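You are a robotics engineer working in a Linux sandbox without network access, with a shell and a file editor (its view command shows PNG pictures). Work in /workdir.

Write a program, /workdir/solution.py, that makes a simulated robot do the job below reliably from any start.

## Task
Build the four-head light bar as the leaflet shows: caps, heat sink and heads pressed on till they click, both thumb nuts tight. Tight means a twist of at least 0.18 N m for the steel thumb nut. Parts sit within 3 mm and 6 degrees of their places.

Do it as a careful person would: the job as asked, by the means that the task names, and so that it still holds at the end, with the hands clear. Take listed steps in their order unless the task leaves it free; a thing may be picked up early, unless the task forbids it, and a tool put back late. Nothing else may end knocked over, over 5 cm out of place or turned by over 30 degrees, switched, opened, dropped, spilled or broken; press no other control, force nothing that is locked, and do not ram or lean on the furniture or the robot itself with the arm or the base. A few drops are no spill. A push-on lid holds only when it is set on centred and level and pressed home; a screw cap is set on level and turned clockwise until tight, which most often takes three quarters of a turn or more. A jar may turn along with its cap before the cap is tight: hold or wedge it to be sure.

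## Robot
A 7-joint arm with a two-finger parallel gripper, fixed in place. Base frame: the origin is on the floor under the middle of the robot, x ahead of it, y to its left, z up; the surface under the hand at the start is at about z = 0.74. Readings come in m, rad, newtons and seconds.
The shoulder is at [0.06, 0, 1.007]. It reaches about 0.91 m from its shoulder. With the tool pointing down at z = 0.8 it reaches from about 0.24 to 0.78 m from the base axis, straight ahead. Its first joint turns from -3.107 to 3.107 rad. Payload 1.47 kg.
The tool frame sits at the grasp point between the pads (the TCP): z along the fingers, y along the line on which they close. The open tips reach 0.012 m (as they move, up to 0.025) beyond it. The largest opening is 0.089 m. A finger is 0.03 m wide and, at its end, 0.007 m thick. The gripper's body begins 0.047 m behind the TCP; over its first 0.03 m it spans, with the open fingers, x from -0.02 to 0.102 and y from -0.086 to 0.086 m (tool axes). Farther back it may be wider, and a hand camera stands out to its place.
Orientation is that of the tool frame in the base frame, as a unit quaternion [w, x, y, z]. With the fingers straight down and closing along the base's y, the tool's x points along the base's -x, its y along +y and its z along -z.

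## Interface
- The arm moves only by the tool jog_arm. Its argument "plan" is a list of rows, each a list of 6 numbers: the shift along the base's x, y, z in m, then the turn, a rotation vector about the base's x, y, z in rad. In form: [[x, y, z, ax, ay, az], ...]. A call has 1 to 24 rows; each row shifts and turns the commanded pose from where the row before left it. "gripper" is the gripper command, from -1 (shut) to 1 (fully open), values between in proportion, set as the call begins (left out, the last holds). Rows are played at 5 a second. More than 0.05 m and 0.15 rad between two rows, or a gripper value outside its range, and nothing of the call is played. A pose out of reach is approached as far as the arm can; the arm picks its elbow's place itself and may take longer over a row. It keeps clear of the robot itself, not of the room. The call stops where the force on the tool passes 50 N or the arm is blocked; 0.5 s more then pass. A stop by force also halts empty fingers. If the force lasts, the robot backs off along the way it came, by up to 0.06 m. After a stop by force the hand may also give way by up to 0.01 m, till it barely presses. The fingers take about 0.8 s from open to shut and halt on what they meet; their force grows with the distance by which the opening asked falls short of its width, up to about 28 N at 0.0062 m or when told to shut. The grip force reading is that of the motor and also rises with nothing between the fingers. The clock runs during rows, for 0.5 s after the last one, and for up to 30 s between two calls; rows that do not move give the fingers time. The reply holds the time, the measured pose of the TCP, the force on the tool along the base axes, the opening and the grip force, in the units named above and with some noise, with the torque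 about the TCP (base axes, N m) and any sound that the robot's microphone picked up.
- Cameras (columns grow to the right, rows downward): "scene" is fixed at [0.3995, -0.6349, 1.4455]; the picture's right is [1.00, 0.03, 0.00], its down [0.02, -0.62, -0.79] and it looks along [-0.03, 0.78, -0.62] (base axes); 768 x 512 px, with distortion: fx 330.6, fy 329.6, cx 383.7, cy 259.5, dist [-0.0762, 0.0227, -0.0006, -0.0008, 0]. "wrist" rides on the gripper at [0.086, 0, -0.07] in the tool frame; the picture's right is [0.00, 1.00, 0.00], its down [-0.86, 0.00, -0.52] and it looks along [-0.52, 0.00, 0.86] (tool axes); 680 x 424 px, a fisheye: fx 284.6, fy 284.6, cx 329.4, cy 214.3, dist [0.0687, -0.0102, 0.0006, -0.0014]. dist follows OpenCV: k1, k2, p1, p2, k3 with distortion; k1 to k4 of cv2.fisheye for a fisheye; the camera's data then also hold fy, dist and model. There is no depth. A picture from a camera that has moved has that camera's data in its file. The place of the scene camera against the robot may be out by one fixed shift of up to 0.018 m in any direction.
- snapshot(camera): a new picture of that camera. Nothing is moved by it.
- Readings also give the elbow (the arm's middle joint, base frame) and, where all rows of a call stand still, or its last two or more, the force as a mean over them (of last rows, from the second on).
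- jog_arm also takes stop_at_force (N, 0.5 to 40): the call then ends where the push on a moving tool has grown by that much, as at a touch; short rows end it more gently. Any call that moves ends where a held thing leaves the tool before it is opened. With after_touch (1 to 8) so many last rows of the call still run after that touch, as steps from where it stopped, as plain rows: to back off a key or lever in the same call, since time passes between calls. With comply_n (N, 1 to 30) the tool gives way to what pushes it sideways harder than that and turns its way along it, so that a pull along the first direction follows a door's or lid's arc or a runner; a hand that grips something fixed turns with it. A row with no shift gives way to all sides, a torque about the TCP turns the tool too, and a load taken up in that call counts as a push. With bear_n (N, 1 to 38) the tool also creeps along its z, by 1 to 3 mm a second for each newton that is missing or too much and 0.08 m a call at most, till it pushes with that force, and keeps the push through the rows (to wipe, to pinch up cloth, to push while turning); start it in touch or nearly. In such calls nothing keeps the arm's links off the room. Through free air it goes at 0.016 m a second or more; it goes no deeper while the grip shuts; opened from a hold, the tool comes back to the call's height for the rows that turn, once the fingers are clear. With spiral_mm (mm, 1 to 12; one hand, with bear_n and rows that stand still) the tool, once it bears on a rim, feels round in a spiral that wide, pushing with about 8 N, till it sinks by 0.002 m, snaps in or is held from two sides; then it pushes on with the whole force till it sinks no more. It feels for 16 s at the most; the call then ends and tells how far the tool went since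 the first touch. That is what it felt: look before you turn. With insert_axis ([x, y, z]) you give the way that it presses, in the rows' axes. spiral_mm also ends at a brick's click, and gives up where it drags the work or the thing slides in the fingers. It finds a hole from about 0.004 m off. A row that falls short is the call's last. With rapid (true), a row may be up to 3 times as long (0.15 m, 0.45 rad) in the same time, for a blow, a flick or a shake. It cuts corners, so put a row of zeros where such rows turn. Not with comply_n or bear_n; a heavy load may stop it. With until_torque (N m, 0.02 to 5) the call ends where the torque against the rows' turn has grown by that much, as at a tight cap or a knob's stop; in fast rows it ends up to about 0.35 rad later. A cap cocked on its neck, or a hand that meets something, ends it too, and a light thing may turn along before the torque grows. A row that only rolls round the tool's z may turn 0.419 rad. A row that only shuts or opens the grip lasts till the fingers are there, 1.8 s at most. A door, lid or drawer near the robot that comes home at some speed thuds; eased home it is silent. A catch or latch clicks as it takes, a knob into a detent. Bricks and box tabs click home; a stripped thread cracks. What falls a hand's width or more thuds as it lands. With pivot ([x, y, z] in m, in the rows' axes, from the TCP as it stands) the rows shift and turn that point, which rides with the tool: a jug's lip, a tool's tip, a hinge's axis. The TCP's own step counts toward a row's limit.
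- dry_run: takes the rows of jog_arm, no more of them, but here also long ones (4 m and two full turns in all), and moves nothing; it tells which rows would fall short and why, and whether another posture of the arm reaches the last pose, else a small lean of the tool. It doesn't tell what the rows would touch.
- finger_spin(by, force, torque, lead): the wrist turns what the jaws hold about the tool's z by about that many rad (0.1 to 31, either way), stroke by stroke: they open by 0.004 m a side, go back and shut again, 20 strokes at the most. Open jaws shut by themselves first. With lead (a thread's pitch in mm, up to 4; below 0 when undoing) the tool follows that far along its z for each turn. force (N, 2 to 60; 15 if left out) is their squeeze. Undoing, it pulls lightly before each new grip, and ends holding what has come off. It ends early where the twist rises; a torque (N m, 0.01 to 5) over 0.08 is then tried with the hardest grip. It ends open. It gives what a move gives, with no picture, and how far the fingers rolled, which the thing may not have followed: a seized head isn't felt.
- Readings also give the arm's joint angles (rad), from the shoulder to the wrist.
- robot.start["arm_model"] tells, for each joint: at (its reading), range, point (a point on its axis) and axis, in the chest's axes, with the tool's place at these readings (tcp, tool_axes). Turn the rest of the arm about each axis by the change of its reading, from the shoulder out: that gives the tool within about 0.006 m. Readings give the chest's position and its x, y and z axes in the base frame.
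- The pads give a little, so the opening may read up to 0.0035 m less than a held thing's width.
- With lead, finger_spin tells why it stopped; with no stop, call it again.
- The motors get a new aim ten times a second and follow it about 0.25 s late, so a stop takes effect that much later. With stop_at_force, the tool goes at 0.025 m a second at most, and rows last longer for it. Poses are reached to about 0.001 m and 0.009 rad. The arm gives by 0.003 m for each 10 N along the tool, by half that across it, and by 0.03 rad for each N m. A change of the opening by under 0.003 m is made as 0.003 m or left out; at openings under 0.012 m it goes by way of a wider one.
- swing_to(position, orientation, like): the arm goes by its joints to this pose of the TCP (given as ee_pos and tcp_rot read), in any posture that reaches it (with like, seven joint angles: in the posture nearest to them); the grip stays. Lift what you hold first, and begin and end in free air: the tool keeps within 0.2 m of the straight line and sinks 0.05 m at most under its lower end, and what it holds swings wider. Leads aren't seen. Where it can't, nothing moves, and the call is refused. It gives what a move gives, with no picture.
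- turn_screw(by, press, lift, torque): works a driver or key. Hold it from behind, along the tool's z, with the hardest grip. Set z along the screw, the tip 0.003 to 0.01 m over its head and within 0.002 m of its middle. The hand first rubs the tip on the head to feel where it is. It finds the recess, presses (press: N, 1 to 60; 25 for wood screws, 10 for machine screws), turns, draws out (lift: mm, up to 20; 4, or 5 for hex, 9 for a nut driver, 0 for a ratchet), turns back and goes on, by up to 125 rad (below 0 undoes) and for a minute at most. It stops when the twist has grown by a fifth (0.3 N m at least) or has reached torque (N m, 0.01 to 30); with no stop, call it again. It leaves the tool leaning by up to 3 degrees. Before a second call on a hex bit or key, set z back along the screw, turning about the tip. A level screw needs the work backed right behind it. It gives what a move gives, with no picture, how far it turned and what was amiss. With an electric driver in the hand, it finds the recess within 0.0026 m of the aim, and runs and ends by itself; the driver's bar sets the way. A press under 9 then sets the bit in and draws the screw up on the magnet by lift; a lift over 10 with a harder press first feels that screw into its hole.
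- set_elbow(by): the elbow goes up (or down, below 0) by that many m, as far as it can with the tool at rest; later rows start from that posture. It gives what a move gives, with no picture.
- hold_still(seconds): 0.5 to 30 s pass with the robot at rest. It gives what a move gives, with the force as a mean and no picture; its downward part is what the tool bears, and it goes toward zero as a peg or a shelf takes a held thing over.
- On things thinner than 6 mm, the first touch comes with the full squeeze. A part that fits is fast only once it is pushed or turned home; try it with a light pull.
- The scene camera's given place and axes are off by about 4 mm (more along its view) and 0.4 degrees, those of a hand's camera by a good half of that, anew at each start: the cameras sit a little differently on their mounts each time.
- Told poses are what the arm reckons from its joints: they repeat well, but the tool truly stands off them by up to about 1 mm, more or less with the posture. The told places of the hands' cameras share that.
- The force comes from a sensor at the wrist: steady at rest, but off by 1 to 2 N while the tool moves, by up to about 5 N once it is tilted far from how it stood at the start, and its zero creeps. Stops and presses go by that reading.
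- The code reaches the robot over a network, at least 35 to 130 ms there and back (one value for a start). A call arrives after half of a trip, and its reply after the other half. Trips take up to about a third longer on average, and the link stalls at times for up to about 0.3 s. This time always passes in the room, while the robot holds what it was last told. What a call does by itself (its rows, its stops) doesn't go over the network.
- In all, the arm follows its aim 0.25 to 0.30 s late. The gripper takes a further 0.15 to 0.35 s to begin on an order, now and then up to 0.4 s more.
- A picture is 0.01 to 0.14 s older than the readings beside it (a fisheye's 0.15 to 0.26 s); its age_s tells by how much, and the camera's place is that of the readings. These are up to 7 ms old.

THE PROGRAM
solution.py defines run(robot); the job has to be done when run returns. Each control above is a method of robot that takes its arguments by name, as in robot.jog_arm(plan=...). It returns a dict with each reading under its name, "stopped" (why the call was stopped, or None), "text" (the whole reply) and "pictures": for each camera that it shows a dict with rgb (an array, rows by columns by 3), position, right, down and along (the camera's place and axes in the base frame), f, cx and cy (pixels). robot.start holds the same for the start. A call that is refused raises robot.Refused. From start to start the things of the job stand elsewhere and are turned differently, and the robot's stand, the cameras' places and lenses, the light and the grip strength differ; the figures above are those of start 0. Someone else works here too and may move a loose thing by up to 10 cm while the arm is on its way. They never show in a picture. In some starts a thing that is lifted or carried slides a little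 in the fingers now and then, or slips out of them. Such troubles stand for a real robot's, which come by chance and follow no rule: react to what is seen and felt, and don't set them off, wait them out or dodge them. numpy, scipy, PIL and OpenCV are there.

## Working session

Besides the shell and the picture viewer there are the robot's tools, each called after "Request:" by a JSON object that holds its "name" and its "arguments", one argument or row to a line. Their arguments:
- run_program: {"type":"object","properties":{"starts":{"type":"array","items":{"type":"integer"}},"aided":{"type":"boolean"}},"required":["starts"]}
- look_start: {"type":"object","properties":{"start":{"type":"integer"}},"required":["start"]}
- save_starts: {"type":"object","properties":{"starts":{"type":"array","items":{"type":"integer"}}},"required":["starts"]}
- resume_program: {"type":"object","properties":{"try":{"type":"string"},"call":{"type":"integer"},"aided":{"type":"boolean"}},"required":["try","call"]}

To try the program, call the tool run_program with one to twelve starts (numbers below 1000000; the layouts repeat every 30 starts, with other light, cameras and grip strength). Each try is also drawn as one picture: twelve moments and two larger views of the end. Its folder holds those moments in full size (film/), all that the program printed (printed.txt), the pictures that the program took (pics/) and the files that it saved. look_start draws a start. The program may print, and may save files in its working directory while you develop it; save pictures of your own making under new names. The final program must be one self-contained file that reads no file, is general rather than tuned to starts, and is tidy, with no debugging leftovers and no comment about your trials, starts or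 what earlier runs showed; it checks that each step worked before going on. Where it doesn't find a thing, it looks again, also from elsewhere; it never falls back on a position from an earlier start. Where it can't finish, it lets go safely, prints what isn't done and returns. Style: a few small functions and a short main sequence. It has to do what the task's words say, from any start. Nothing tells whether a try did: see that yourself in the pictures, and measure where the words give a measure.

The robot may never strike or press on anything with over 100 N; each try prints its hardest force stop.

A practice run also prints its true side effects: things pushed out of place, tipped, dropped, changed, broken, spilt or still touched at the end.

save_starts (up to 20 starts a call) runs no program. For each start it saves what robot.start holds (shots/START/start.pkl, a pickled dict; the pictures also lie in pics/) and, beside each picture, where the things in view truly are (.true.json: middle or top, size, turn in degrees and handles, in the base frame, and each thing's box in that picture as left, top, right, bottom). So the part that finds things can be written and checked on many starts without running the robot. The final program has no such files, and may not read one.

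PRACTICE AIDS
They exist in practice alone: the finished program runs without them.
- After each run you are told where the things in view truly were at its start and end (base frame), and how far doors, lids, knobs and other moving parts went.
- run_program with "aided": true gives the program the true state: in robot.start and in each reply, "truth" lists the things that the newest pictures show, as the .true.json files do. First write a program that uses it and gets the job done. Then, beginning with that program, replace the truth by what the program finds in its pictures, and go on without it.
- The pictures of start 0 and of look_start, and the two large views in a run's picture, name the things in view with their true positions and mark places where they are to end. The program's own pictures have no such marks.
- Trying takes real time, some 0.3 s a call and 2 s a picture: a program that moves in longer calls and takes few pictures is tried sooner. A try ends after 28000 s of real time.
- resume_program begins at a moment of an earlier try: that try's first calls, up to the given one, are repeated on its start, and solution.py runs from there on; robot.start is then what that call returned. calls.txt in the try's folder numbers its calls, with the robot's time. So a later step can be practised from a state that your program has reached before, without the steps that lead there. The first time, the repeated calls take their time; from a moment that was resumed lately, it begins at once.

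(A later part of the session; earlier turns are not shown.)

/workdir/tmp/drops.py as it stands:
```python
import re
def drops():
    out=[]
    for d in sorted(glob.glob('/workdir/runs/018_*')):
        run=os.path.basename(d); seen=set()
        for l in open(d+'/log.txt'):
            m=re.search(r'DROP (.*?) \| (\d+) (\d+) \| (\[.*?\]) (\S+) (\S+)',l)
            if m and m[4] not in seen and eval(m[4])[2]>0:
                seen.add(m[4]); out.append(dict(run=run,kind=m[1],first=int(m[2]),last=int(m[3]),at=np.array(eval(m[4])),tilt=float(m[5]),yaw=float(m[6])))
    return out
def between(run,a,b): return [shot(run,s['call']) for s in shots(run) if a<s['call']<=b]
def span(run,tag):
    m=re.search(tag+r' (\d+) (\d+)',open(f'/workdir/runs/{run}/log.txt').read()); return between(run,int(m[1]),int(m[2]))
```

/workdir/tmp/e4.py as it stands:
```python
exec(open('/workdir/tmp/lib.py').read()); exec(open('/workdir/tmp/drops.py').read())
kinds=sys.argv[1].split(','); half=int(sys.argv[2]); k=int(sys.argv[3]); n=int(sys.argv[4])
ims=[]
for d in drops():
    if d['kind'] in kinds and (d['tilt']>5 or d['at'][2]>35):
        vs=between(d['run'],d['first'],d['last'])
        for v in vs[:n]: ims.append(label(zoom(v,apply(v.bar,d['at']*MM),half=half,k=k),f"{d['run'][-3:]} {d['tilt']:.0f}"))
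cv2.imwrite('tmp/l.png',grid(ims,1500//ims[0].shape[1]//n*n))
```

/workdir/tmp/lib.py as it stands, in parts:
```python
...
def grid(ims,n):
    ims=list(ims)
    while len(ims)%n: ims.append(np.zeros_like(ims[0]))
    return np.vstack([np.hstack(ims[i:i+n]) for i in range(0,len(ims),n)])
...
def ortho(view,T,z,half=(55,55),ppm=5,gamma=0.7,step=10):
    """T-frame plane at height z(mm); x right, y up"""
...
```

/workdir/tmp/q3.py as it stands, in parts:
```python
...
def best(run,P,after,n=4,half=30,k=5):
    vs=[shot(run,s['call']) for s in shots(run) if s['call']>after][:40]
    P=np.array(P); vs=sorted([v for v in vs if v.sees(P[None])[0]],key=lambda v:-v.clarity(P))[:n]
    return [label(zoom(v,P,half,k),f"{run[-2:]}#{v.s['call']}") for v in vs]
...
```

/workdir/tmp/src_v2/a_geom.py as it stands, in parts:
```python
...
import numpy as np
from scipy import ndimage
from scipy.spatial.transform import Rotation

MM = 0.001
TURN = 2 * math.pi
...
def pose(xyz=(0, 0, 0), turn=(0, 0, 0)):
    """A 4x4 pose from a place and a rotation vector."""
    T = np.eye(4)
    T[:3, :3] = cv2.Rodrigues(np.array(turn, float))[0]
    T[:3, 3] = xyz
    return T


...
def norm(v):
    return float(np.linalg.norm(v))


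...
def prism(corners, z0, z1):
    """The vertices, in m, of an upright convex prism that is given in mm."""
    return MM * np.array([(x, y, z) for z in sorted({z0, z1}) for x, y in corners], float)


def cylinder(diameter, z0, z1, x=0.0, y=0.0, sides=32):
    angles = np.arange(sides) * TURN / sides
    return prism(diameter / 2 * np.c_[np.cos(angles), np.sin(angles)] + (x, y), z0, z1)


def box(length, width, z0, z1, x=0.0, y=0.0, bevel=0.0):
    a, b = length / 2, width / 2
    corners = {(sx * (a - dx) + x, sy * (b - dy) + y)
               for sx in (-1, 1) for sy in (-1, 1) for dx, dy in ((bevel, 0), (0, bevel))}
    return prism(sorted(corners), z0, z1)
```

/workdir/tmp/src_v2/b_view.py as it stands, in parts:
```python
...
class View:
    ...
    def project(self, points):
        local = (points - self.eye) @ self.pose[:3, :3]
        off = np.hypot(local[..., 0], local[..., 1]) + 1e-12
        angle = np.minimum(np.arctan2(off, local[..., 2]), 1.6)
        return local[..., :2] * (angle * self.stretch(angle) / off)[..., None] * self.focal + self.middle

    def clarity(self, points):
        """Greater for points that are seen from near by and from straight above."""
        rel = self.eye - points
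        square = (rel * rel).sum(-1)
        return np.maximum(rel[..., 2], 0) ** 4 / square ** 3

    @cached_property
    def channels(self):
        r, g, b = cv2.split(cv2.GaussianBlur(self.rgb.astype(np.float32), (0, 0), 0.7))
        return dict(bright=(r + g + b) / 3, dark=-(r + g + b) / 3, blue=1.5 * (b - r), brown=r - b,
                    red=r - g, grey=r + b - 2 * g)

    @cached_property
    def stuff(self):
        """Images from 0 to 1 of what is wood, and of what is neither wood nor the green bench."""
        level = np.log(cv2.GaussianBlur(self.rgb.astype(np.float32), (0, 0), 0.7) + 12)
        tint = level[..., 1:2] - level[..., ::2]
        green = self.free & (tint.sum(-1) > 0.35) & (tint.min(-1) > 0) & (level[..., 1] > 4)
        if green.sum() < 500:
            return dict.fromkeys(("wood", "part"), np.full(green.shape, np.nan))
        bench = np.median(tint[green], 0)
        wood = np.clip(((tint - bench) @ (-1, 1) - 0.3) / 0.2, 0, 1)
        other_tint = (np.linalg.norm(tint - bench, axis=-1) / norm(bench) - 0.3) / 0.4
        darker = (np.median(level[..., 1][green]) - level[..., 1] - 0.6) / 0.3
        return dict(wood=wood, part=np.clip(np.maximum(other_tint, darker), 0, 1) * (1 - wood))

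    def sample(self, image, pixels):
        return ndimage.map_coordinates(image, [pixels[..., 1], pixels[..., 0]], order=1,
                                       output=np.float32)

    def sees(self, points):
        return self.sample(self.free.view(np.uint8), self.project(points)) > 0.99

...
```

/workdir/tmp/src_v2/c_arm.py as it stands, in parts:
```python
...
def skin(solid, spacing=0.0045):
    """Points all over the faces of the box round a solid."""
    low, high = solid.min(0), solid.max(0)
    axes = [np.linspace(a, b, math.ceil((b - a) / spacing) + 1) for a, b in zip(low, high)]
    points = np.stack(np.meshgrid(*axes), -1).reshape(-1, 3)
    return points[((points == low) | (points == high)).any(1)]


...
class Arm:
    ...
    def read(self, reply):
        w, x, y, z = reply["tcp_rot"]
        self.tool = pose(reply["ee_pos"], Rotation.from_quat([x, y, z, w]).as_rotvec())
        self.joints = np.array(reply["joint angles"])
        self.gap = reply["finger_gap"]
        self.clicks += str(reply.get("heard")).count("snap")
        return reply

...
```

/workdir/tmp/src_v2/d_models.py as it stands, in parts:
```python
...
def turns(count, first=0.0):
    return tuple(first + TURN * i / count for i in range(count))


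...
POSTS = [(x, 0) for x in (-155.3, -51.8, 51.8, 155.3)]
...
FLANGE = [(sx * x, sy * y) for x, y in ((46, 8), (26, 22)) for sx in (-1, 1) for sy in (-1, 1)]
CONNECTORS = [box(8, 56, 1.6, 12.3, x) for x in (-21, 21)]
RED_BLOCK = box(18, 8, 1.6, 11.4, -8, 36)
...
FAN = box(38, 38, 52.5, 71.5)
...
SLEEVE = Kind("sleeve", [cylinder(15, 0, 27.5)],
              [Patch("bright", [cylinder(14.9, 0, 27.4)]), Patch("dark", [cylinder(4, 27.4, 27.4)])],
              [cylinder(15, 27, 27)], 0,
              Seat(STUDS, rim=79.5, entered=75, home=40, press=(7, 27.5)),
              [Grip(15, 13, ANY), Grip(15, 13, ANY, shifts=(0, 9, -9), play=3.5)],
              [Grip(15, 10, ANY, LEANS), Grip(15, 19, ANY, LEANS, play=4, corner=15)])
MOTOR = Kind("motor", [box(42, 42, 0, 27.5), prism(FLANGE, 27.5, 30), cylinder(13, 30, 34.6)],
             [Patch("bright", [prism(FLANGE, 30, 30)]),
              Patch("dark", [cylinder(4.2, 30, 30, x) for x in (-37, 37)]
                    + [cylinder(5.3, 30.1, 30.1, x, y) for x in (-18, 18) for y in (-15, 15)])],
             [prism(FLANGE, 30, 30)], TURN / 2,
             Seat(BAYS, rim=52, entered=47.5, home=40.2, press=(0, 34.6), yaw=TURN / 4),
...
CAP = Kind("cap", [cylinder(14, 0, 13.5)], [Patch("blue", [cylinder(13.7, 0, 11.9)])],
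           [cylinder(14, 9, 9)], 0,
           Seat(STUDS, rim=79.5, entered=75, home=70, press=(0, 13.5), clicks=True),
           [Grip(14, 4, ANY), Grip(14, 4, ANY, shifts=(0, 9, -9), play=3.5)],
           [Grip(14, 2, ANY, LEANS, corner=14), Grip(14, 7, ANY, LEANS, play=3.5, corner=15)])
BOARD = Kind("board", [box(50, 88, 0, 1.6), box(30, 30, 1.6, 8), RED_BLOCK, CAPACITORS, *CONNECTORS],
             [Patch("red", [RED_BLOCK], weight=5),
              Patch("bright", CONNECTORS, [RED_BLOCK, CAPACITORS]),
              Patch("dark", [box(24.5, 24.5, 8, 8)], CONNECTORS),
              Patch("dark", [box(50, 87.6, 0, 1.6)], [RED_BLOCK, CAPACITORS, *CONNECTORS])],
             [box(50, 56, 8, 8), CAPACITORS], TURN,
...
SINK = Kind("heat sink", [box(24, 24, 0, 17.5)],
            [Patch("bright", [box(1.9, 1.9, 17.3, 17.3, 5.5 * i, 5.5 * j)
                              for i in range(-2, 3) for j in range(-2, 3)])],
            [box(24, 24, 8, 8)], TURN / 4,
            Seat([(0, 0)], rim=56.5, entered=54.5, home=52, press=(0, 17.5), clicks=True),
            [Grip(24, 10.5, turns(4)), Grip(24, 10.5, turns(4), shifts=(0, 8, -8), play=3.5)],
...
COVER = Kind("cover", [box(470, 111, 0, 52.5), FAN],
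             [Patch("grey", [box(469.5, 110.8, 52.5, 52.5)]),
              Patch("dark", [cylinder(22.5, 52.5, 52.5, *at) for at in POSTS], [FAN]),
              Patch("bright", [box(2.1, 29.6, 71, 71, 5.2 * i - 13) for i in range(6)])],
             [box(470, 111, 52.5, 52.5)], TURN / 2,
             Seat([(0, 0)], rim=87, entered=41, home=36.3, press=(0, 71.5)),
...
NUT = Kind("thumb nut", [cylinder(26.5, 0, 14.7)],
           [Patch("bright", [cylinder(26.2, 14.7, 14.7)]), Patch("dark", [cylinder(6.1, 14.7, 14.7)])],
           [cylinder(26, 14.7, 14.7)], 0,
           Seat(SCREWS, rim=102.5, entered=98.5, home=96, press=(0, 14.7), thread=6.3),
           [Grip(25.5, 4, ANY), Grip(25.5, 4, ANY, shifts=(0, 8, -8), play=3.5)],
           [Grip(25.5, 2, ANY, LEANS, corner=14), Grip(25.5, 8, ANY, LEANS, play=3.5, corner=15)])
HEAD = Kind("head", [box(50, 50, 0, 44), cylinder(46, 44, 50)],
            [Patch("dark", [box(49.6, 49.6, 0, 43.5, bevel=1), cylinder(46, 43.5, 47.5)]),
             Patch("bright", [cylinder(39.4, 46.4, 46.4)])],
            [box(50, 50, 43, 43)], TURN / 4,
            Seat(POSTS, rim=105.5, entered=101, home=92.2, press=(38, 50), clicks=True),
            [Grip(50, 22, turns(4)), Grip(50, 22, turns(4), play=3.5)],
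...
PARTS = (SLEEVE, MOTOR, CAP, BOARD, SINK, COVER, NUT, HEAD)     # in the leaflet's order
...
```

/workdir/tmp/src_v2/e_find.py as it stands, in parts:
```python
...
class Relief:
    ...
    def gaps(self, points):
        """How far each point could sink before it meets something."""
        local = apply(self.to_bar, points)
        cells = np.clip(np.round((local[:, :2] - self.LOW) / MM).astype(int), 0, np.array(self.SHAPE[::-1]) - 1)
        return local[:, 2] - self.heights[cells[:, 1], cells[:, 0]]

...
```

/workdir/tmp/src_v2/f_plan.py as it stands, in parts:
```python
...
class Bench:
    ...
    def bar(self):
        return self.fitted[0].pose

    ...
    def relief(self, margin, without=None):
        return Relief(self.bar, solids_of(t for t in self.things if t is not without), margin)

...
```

View /workdir/tmp/l.png

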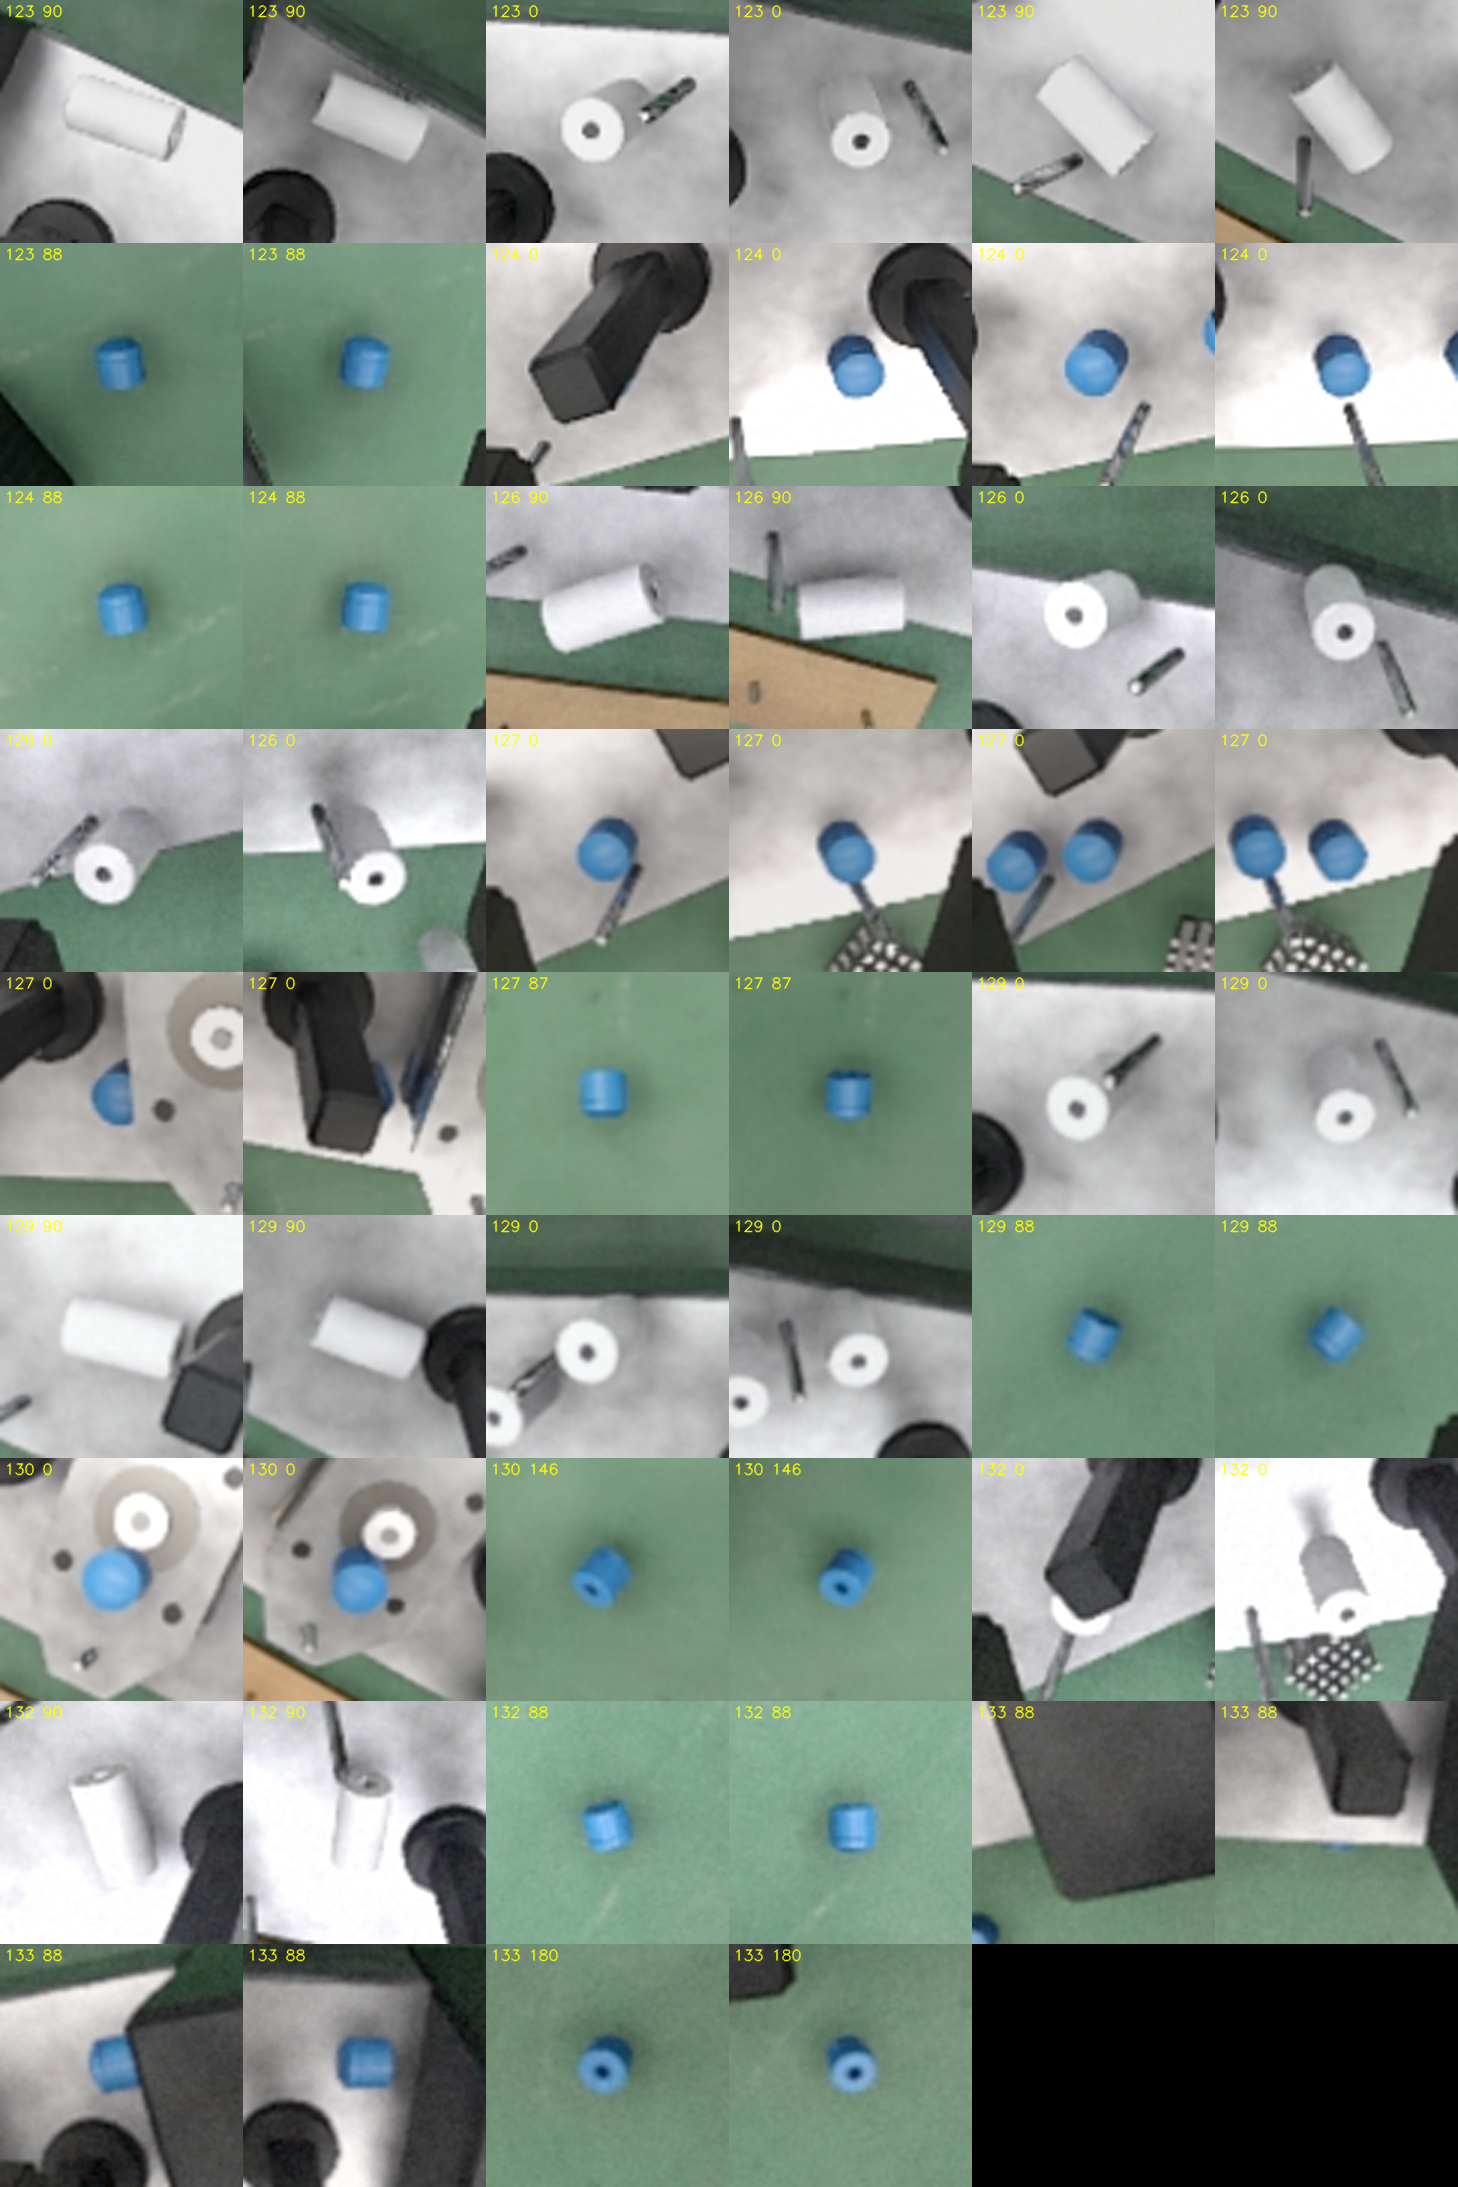

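```bash
cd /workdir; python tmp/e4.py "heat sink,thumb nut" 40 3 1; cp tmp/l.png tmp/l1.png; python tmp/e4.py "motor,board,head" 85 1 2; python - <<'E'
import cv2
im=cv2.imread('/workdir/tmp/l.png'); cv2.imwrite('/workdir/tmp/l.png',cv2.resize(im,None,fx=1.1,fy=1.1))
E
```

```text
(no output)
```

View /workdir/tmp/l1.png

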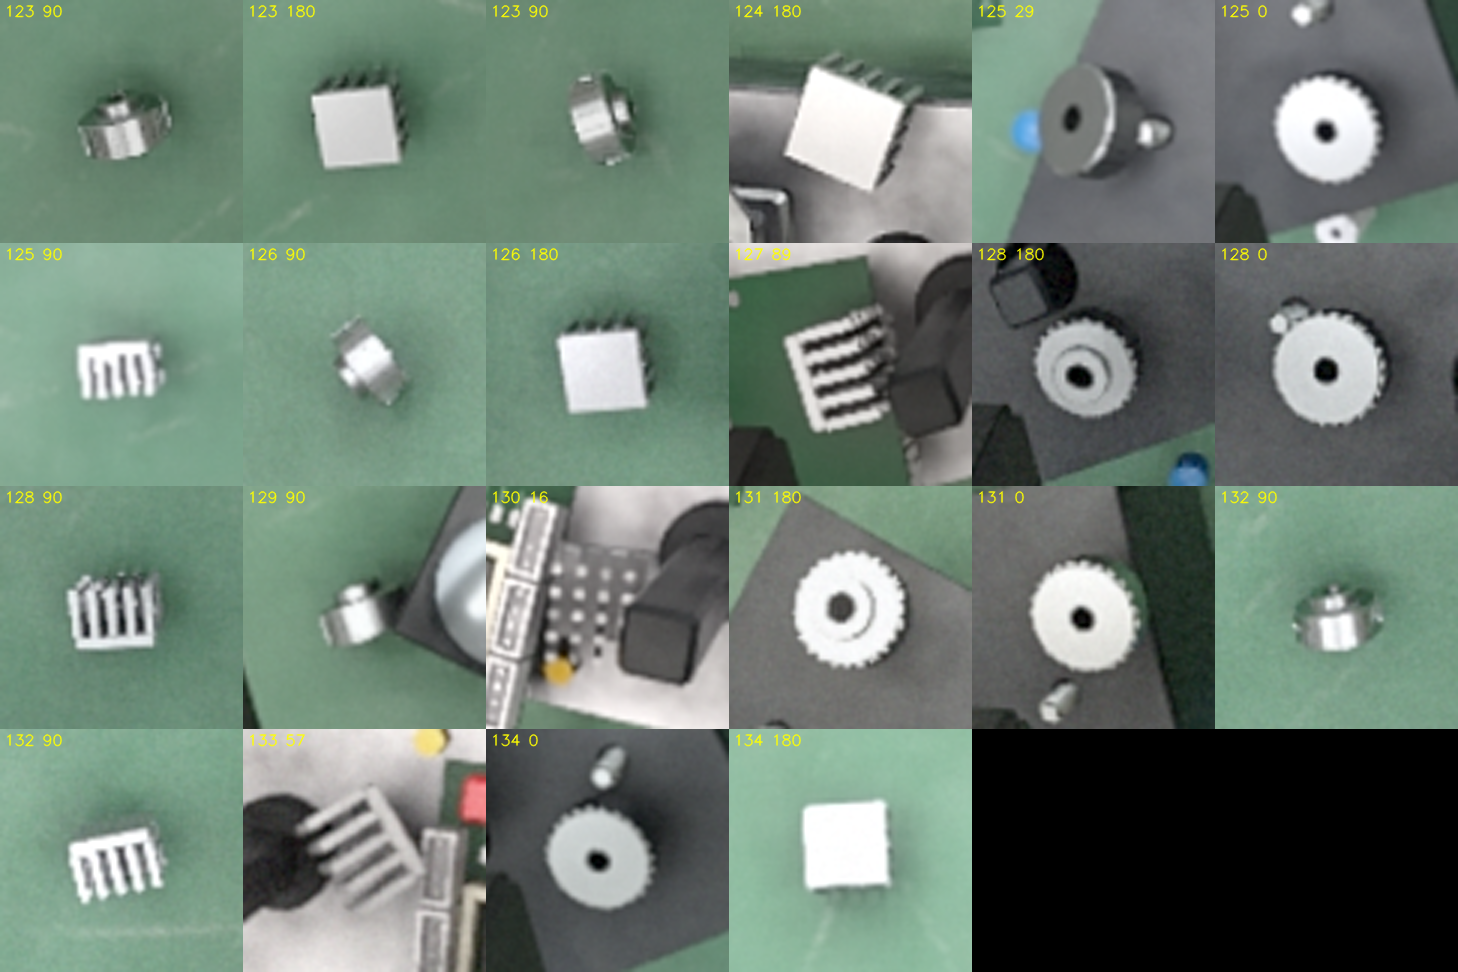

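View /workdir/tmp/l.png

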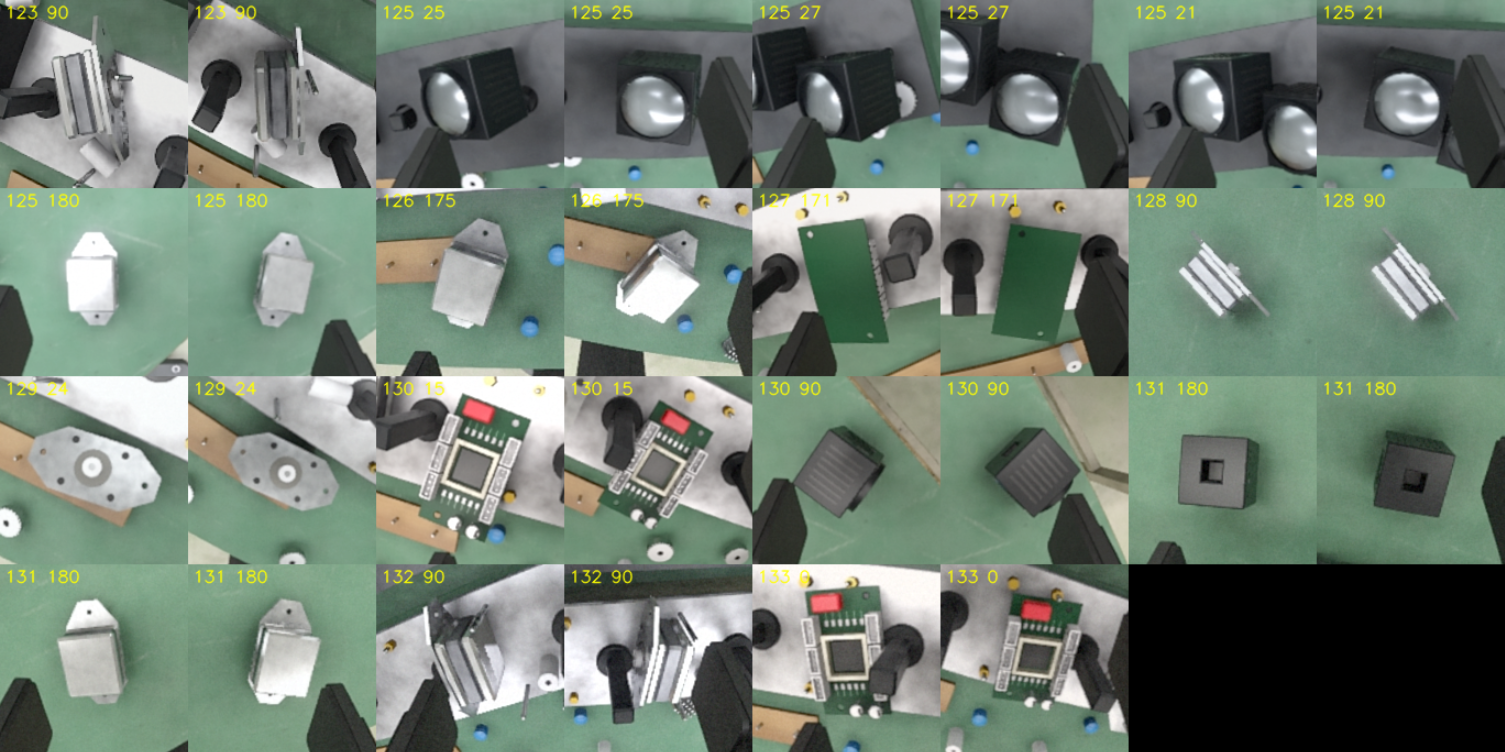

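```bash
cd /workdir; grep -E "^#7[2-4][0-9] " runs/017_start100/log.txt | cut -c1-200; sed -n '/^#735 /,/^#743 /p' runs/017_start100/calls.log | cut -c1-300
```

```text
#720 1440s/3036 slide -0.396 0.392
#722 1444s/3046 sunk [0.71, 0.54, 100.4, -0.0, 0.0]
#723 1448s/3061   > jog_arm stopped in row 17: touch {'heard': 'snap'}
#723 1448s/3061 pushed [0.61, 0.44, 91.8, -0.0, 0.0]
#728 1456s/3073 proud head -0.422 clicks 1
#728 1456s/3073 === checkpoint 18
#728 1456s/3073 take head [91.02, -85.89, 0.0, 0.07, 0.0] w 50 play 7 lean -0.15 skew 0 cost 0.866
#732 1464s/3085 hover [-0.2, 0.07, -0.0] 0.0107 0.539
#738 1475s/3095 close [-0.68, -0.1, 0.11] -0.00781 0.249
#739 1477s/3097 gripped 50.1 [0.18, 0.01, -0.59]
#739 1477s/3097 park [320.0, -85.0, 0.0, 0.2, 0.0]
#742 1492s/3114 slip [322.37, -84.9, 30.33, 0.2, 0.01]
#742 1492s/3114 TROUBLE the head slipped out
#743 1493s/3115   > jog_arm stopped in row 3: the held thing left the tool {}
#735 1473.0 jog_arm 20 [-0.0001, 0.0008, -0.1515, -0.0041, 0.0002, 0.0013] {'stop_at_force': 5} -> [0.4509, 0.1103, 0.783] F[0.3, -0.7, 0.0] M[0.11, 0.07, 0.0] g0.0636 J[0.305, 0.096, -0.03, 2.606, -0.117, 0.298, -2.834]  {}
#736 1473.8 jog_arm 1 [0.0004, -0.0001, 0.0002, 0.0059, -0.0008, 0.0014] {} -> [0.4513, 0.1103, 0.7839] F[0.2, -0.6, 0.3] M[0.1, 0.06, 0.0] g0.0636 J[0.302, 0.093, -0.026, 2.611, -0.105, 0.288, -2.845]  {}
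#737 1474.6 jog_arm 1 [0.0, 0.0, 0.0, 0.0, 0.0, 0.0] {} -> [0.4511, 0.1103, 0.7837] F[0.3, -0.6, 0.3] M[0.09, 0.08, 0.0] g0.0636 J[0.302, 0.093, -0.026, 2.613, -0.106, 0.288, -2.845]  {}
#738 1474.6 snapshot 0 [0] {} -> None FNone MNone gNone JNone  {'taken': ''}
#739 1476.8 jog_arm 1 [0.0, 0.0, 0.0, 0.0, 0.0, 0.0] {'gripper': -1.0} -> [0.4513, 0.1101, 0.7839] F[0.1, -0.7, 0.4] M[0.1, 0.06, 0.0] g0.0501 J[0.302, 0.091, -0.026, 2.611, -0.106, 0.288, -2.848]  {}
#740 1483.0 jog_arm 24 [-0.0612, -0.0726, 0.0284, 0.3158, 0.0431, -2.0351] {} -> [0.3899, 0.0381, 0.8124] F[0.1, -0.4, -0.6] M[0.07, 0.05, 0.0] g0.0501 J[-0.005, -0.236, 0.138, 2.857, 0.089, 0.368, -1.115]  {}
#741 1488.4 jog_arm 24 [0.0108, -0.1203, -0.0006, 0.387, 0.0405, -2.7206] {} -> [0.4017, -0.0831, 0.8113] F[0.6, -0.6, 0.0] M[0.09, 0.09, 0.0] g0.0501 J[-0.635, -0.169, 0.421, 2.773, 0.279, 0.4, 1.117]  {}
#742 1491.7 jog_arm 13 [0.0516, -0.036, -0.0054, 0.2131, 0.0231, -1.3384] {} -> [0.4529, -0.1207, 0.8142] F[-7.5, -0.8, 18.0] M[-0.26, 0.34, 0.04] g0.0423 J[-0.756, 0.023, 0.442, 2.562, 0.127, 0.438, 2.513]  {}
#743 1492.7 jog_arm 6 [0.0, 0.0, 0.1209, 0.0, 0.0, 0.0] {} -> [0.4525, -0.1184, 0.8533] F[0.4, -0.5, 0.1] M[0.09, 0.07, 0.0] g0.0207 J[-0.747, -0.096, 0.436, 2.536, 0.208, 0.578, 2.461] stopped in row 3: the held thing left the tool {}
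```

```bash
cd /workdir; cat > tmp/e5.py <<'E'
exec(open('/workdir/tmp/lib.py').read()); exec(open('/workdir/tmp/drops.py').read())
ims=[]
D=drops()
for kind,run,tilt in (('thumb nut','123',90),('thumb nut','126',90),('thumb nut','128',180),('heat sink','128',90),('cap','127',87),('cap','133',180),('cap','130',146),('head','131',180)):
    d=[d for d in D if d['kind']==kind and d['run'].endswith(run) and d['tilt']==tilt][0]
    for v in between(d['run'],d['first'],d['last'])[:2]:
        T=v.bar@pose((d['at'][0]*MM,d['at'][1]*MM,0))
        z=d['at'][2]+(5 if tilt==180 and kind!='head' else 25 if kind=='head' else 0)
        ims.append(ortho(v,T,z,half=(18,18) if kind!='head' else (36,36),ppm=10 if kind!='head' else 5,step=5 if kind!='head' else 10))
cv2.imwrite('tmp/l.png',grid(ims,4))
E
python tmp/e5.py
```

```text
(no output)
```

View /workdir/tmp/l.png

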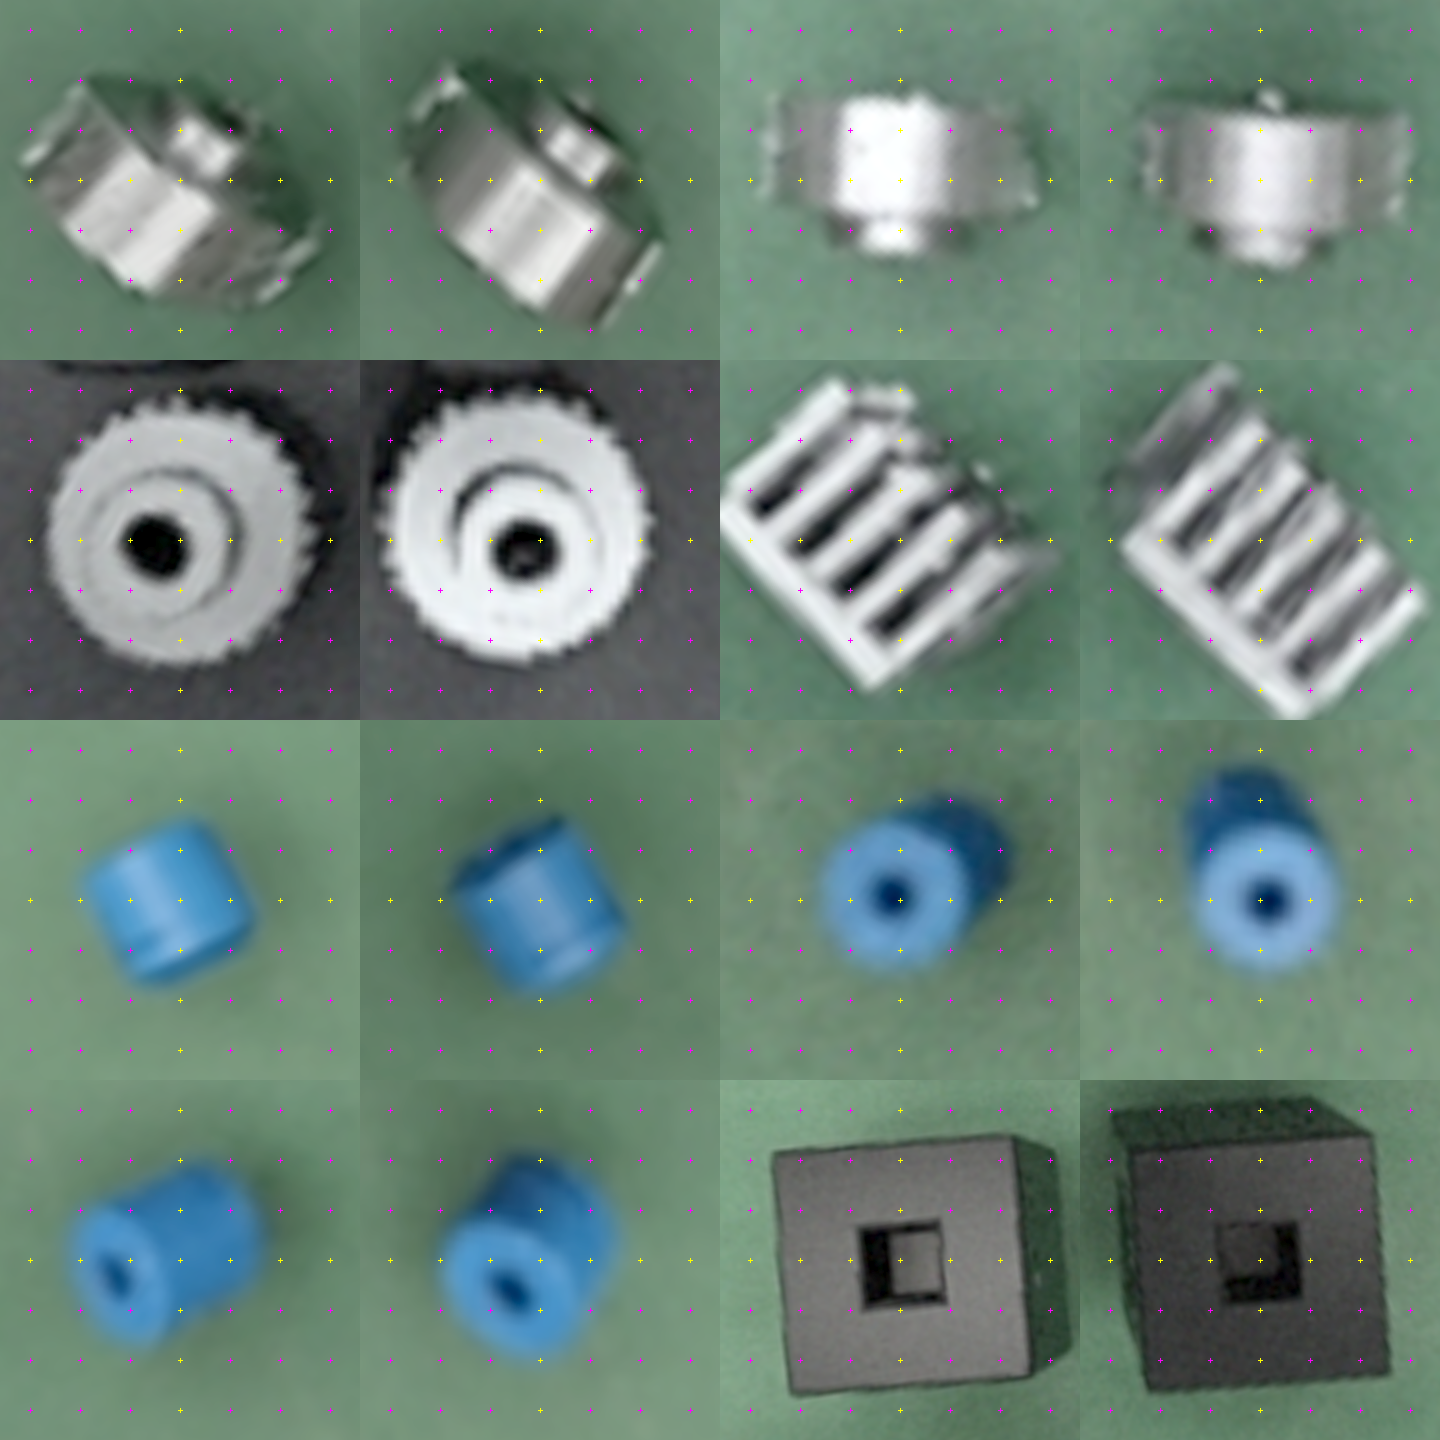

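```bash
cd /workdir; git status >/dev/null 2>&1; mv src/g_work.py src/h_work.py; mv src/f_plan.py src/g_plan.py
python - <<'E'
import re
p='src/a_geom.py'; s=open(p).read()
s=s.replace("from scipy import ndimage\n","from scipy import ndimage\nfrom scipy.spatial import ConvexHull\n")
open(p,'w').write(s)
p='src/b_view.py'; s=open(p).read()
s=s.replace('''    def sample(self, image, pixels):''','''    @cached_property
    def lines(self):
        """The picture's thinned edges as complex numbers: their clearness, at twice their direction."""
        level = np.log(cv2.GaussianBlur(self.rgb.astype(np.float32), (0, 0), 0.8) + 40)
        slopes = cv2.Sobel(level, -1, 1, 0) + 1j * cv2.Sobel(level, -1, 0, 1)
        doubled = (slopes ** 2).sum(-1)
        steep, across = np.sqrt(abs(doubled)), np.angle(doubled) / 2
        step = np.stack([np.cos(across), np.sin(across)], -1)
        pixels = np.stack(np.meshgrid(*map(np.arange, self.size)), -1)
        ridge = (steep >= self.sample(steep, pixels + step)) & (steep >= self.sample(steep, pixels - step))
        clear = np.clip(steep / np.median(steep[self.free]) / 3 - 0.7, 0, 1)
        return -np.exp(2j * across) * clear * ridge * self.free

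    def sample(self, image, pixels):''')
open(p,'w').write(s)
E
cat > src/f_stray.py <<'E'
# ---------------------------------------------------------------- finding a part that has fallen

def all_round(count):
    """Directions spread evenly over the sphere."""
    z, angle = np.linspace(-1, 1, 2 * count + 1)[1::2], np.arange(count) * math.pi * (3 - math.sqrt(5))
    return np.c_[np.sqrt(1 - z * z) * np.cos(angle), np.sqrt(1 - z * z) * np.sin(angle), z]


SIGHTS = all_round(300)


def hull_edges(hull, spacing):
    """Short pieces of a hull's edges: their middles, their runs and the normals of their two faces."""
    pieces = []
    for face, (corners, others) in enumerate(zip(hull.simplices, hull.neighbors)):
        for corner, other in enumerate(others):
            a, b = hull.points[np.delete(corners, corner)]
            normals, count = hull.equations[[face, other], :3], math.ceil(norm(b - a) / spacing)
            if face < other and normals[0] @ normals[1] < 0.9999:
                pieces += [(a + (b - a) * (i + 0.5) / count, (b - a) / count, *normals) for i in range(count)]
    return pieces


def blocks(hull, points, sight):
    """For each point, whether the hull is in the way when it is seen from this side."""
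    rate = hull.equations[:, :3] @ sight
    reach = -(points @ hull.equations[:, :3].T + hull.equations[:, 3] + 0.00005) / rate
    return reach[:, rate > 0].min(1) > np.maximum(reach[:, rate < 0].max(1), 0)


@lru_cache
def sketches(kind, count=64):
    """For each of the sights: points on the edges that show, the edges' ways there, and their length."""
    hulls = [ConvexHull(solid - kind.middle) for solid in kind.shape]
    points, runs, left, right = np.transpose([p for h in hulls for p in hull_edges(h, kind.size / 15)], (1, 0, 2))
    sharp, rows = (left * right).sum(1) < 0.8, []
    for sight in SIGHTS:
        faces = (left @ sight > 0).astype(int) + (right @ sight > 0)
        shown = np.flatnonzero((faces == 1) | sharp & (faces == 2))
        shown = shown[~np.any([blocks(hull, points[shown], sight) for hull in hulls], 0)]
        length = np.cumsum(np.linalg.norm(np.cross(runs[shown], sight), axis=1))
        chosen = shown[np.searchsorted(length, (np.arange(count) + 0.5) * length[-1] / count)]
        rows.append((points[chosen], runs[chosen], length[-1]))
    return [np.array(column, np.float32) for column in zip(*rows)]


def likeness(view, lines, kind, turns, places, stride):
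    """How well the picture's edges bear out a part in each of these attitudes and places."""
    points, runs, lengths = sketches(kind)
    sight = (np.einsum("ni,nij->nj", view.eye - places, turns) @ SIGHTS.T).argmax(1)
    points = points[sight, ::stride] @ turns.transpose(0, 2, 1) + places[:, None]
    pixels = view.project(points)
    way = (view.project(points + runs[sight, ::stride] @ turns.transpose(0, 2, 1)) - pixels) @ (1, 1j)
    column, row = np.clip(np.round(pixels), 0, view.size - 1).astype(int).transpose(2, 0, 1)
    match = (lines[row, column] * np.conj(way) / (way + 1e-9)).real.mean(1)
    return (match - 0.3) * lengths[sight] / lengths.mean()


def blurred_lines(view, kind, blur):
    lines = view.lines
    if kind is CAP:
        lines = lines * ndimage.binary_dilation(view.channels["blue"] > 60, iterations=2)
    lines = ndimage.gaussian_filter(lines, blur) * 2.5 * blur
    return lines / np.maximum(1, abs(lines))


class Search:
    """Tries a part in many attitudes and places against some pictures."""

    def __init__(self, views, kind, relief):
        self.views, self.kind, self.relief = views, kind, relief
        self.random = np.random.default_rng(0)
        self.skin = 0.92 * (np.vstack([skin(s, kind.size / 5) for s in kind.solids]) - kind.middle)

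    def clearance(self, turns, places):
        points = self.skin @ turns.transpose(0, 2, 1) + places[:, None]
        return self.relief.gaps(points.reshape(-1, 3)).reshape(len(places), -1).min(1)

    def scores(self, turns, places, lines, stride=1):
        """The mean likeness in the three most telling of the four pictures that show each place best."""
        clarity = np.array([view.clarity(places) * view.sees(places) for view in self.views])
        chosen = (clarity >= np.sort(clarity, 0)[-4:][0]) & (clarity > 0)
        scores = np.full(clarity.shape, -0.3)
        for view, image, row, some in zip(self.views, lines, scores, chosen):
            row[some] = likeness(view, image, self.kind, turns[some], places[some], stride)
        return np.sort(scores, 0)[-3:].mean(0)
E
cat > tmp/shapes.py <<'E'
PINS=[box(2, 2, 3, 17.3, 5.5 * i, 5.5 * j) for i in range(-2, 3) for j in range(-2, 3)]
SLEEVE.shape=[cylinder(14.9,0,27.4),cylinder(4,-0.1,27.5)]
CAP.shape=[np.vstack([cylinder(13.8,0,11.3),cylinder(9.5,13.5,13.5)]),cylinder(4.5,-0.1,5)]
NUT.shape=[cylinder(26,3.7,14.7),cylinder(15,0,3.7),cylinder(6.1,-0.1,14.8)]
SINK.shape=[box(24,24,0,3),*PINS]
HEAD.shape=[box(49.8,49.8,0,43.5),cylinder(46,43.5,47.5),cylinder(39.4,45,47.6),box(16,16,-0.1,5)]
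MOTOR.shape=[box(42,42,0,27.5),prism(FLANGE,27.5,30),cylinder(13,30,34.6),cylinder(25,29,30.1)]+[cylinder(4.2,27.4,30.1,x) for x in (-37,37)]
BOARD.shape=[box(50,87.6,0,1.6),box(30,30,1.6,8),RED_BLOCK,*CONNECTORS]
COVER.shape=[box(470,111,0,52.5),FAN]+[cylinder(22.5,50,52.6,*at) for at in POSTS]
for k in PARTS:
    P=np.vstack(k.solids); k.middle=(P.min(0)+P.max(0))/2; k.size=norm(P.max(0)-P.min(0))
E
cat > tmp/s10.py <<'E'
exec(open('/workdir/tmp/lib.py').read()); exec(open('/workdir/tmp/drops.py').read()); exec(open('/workdir/tmp/shapes.py').read())
import time
for k in PARTS:
    t=time.time(); p,r,l=sketches(k); print(k.name,round(time.time()-t,1),(l.min()*1000).round(),(l.mean()*1000).round(),(l.max()*1000).round())
D=drops(); ims=[]
for kind,run in (('sleeve','123'),('head','125'),('sleeve','132')):
    d=[d for d in D if d['kind']==kind and d['run'].endswith(run)][0]
    v=between(d['run'],d['first'],d['last'])[0]
    L=v.lines; hsv=np.stack([(np.angle(L)%TURN)/TURN*179,255+0*L.real,abs(L)*255],-1).astype(np.uint8)
    ims+=[v.rgb[:,:,::-1],cv2.cvtColor(hsv,cv2.COLOR_HSV2BGR)]
cv2.imwrite('tmp/l.png',grid(ims,2))
E
python tmp/s10.py
```

```text
sleeve 0.3 87.0 108.0 112.0
motor 0.7 347.0 507.0 605.0
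cap 0.2 75.0 88.0 100.0
board 0.2 319.0 615.0 1009.0
heat sink 1.0 152.0 691.0 1033.0
cover 0.4 645.0 1714.0 2290.0
thumb nut 0.3 131.0 160.0 216.0
head 0.3 287.0 501.0 668.0/workdir/src/f_stray.py:27: RuntimeWarning: divide by zero encountered in divide
  reach = -(points @ hull.equations[:, :3].T + hull.equations[:, 3] + 0.00005) / rate
```

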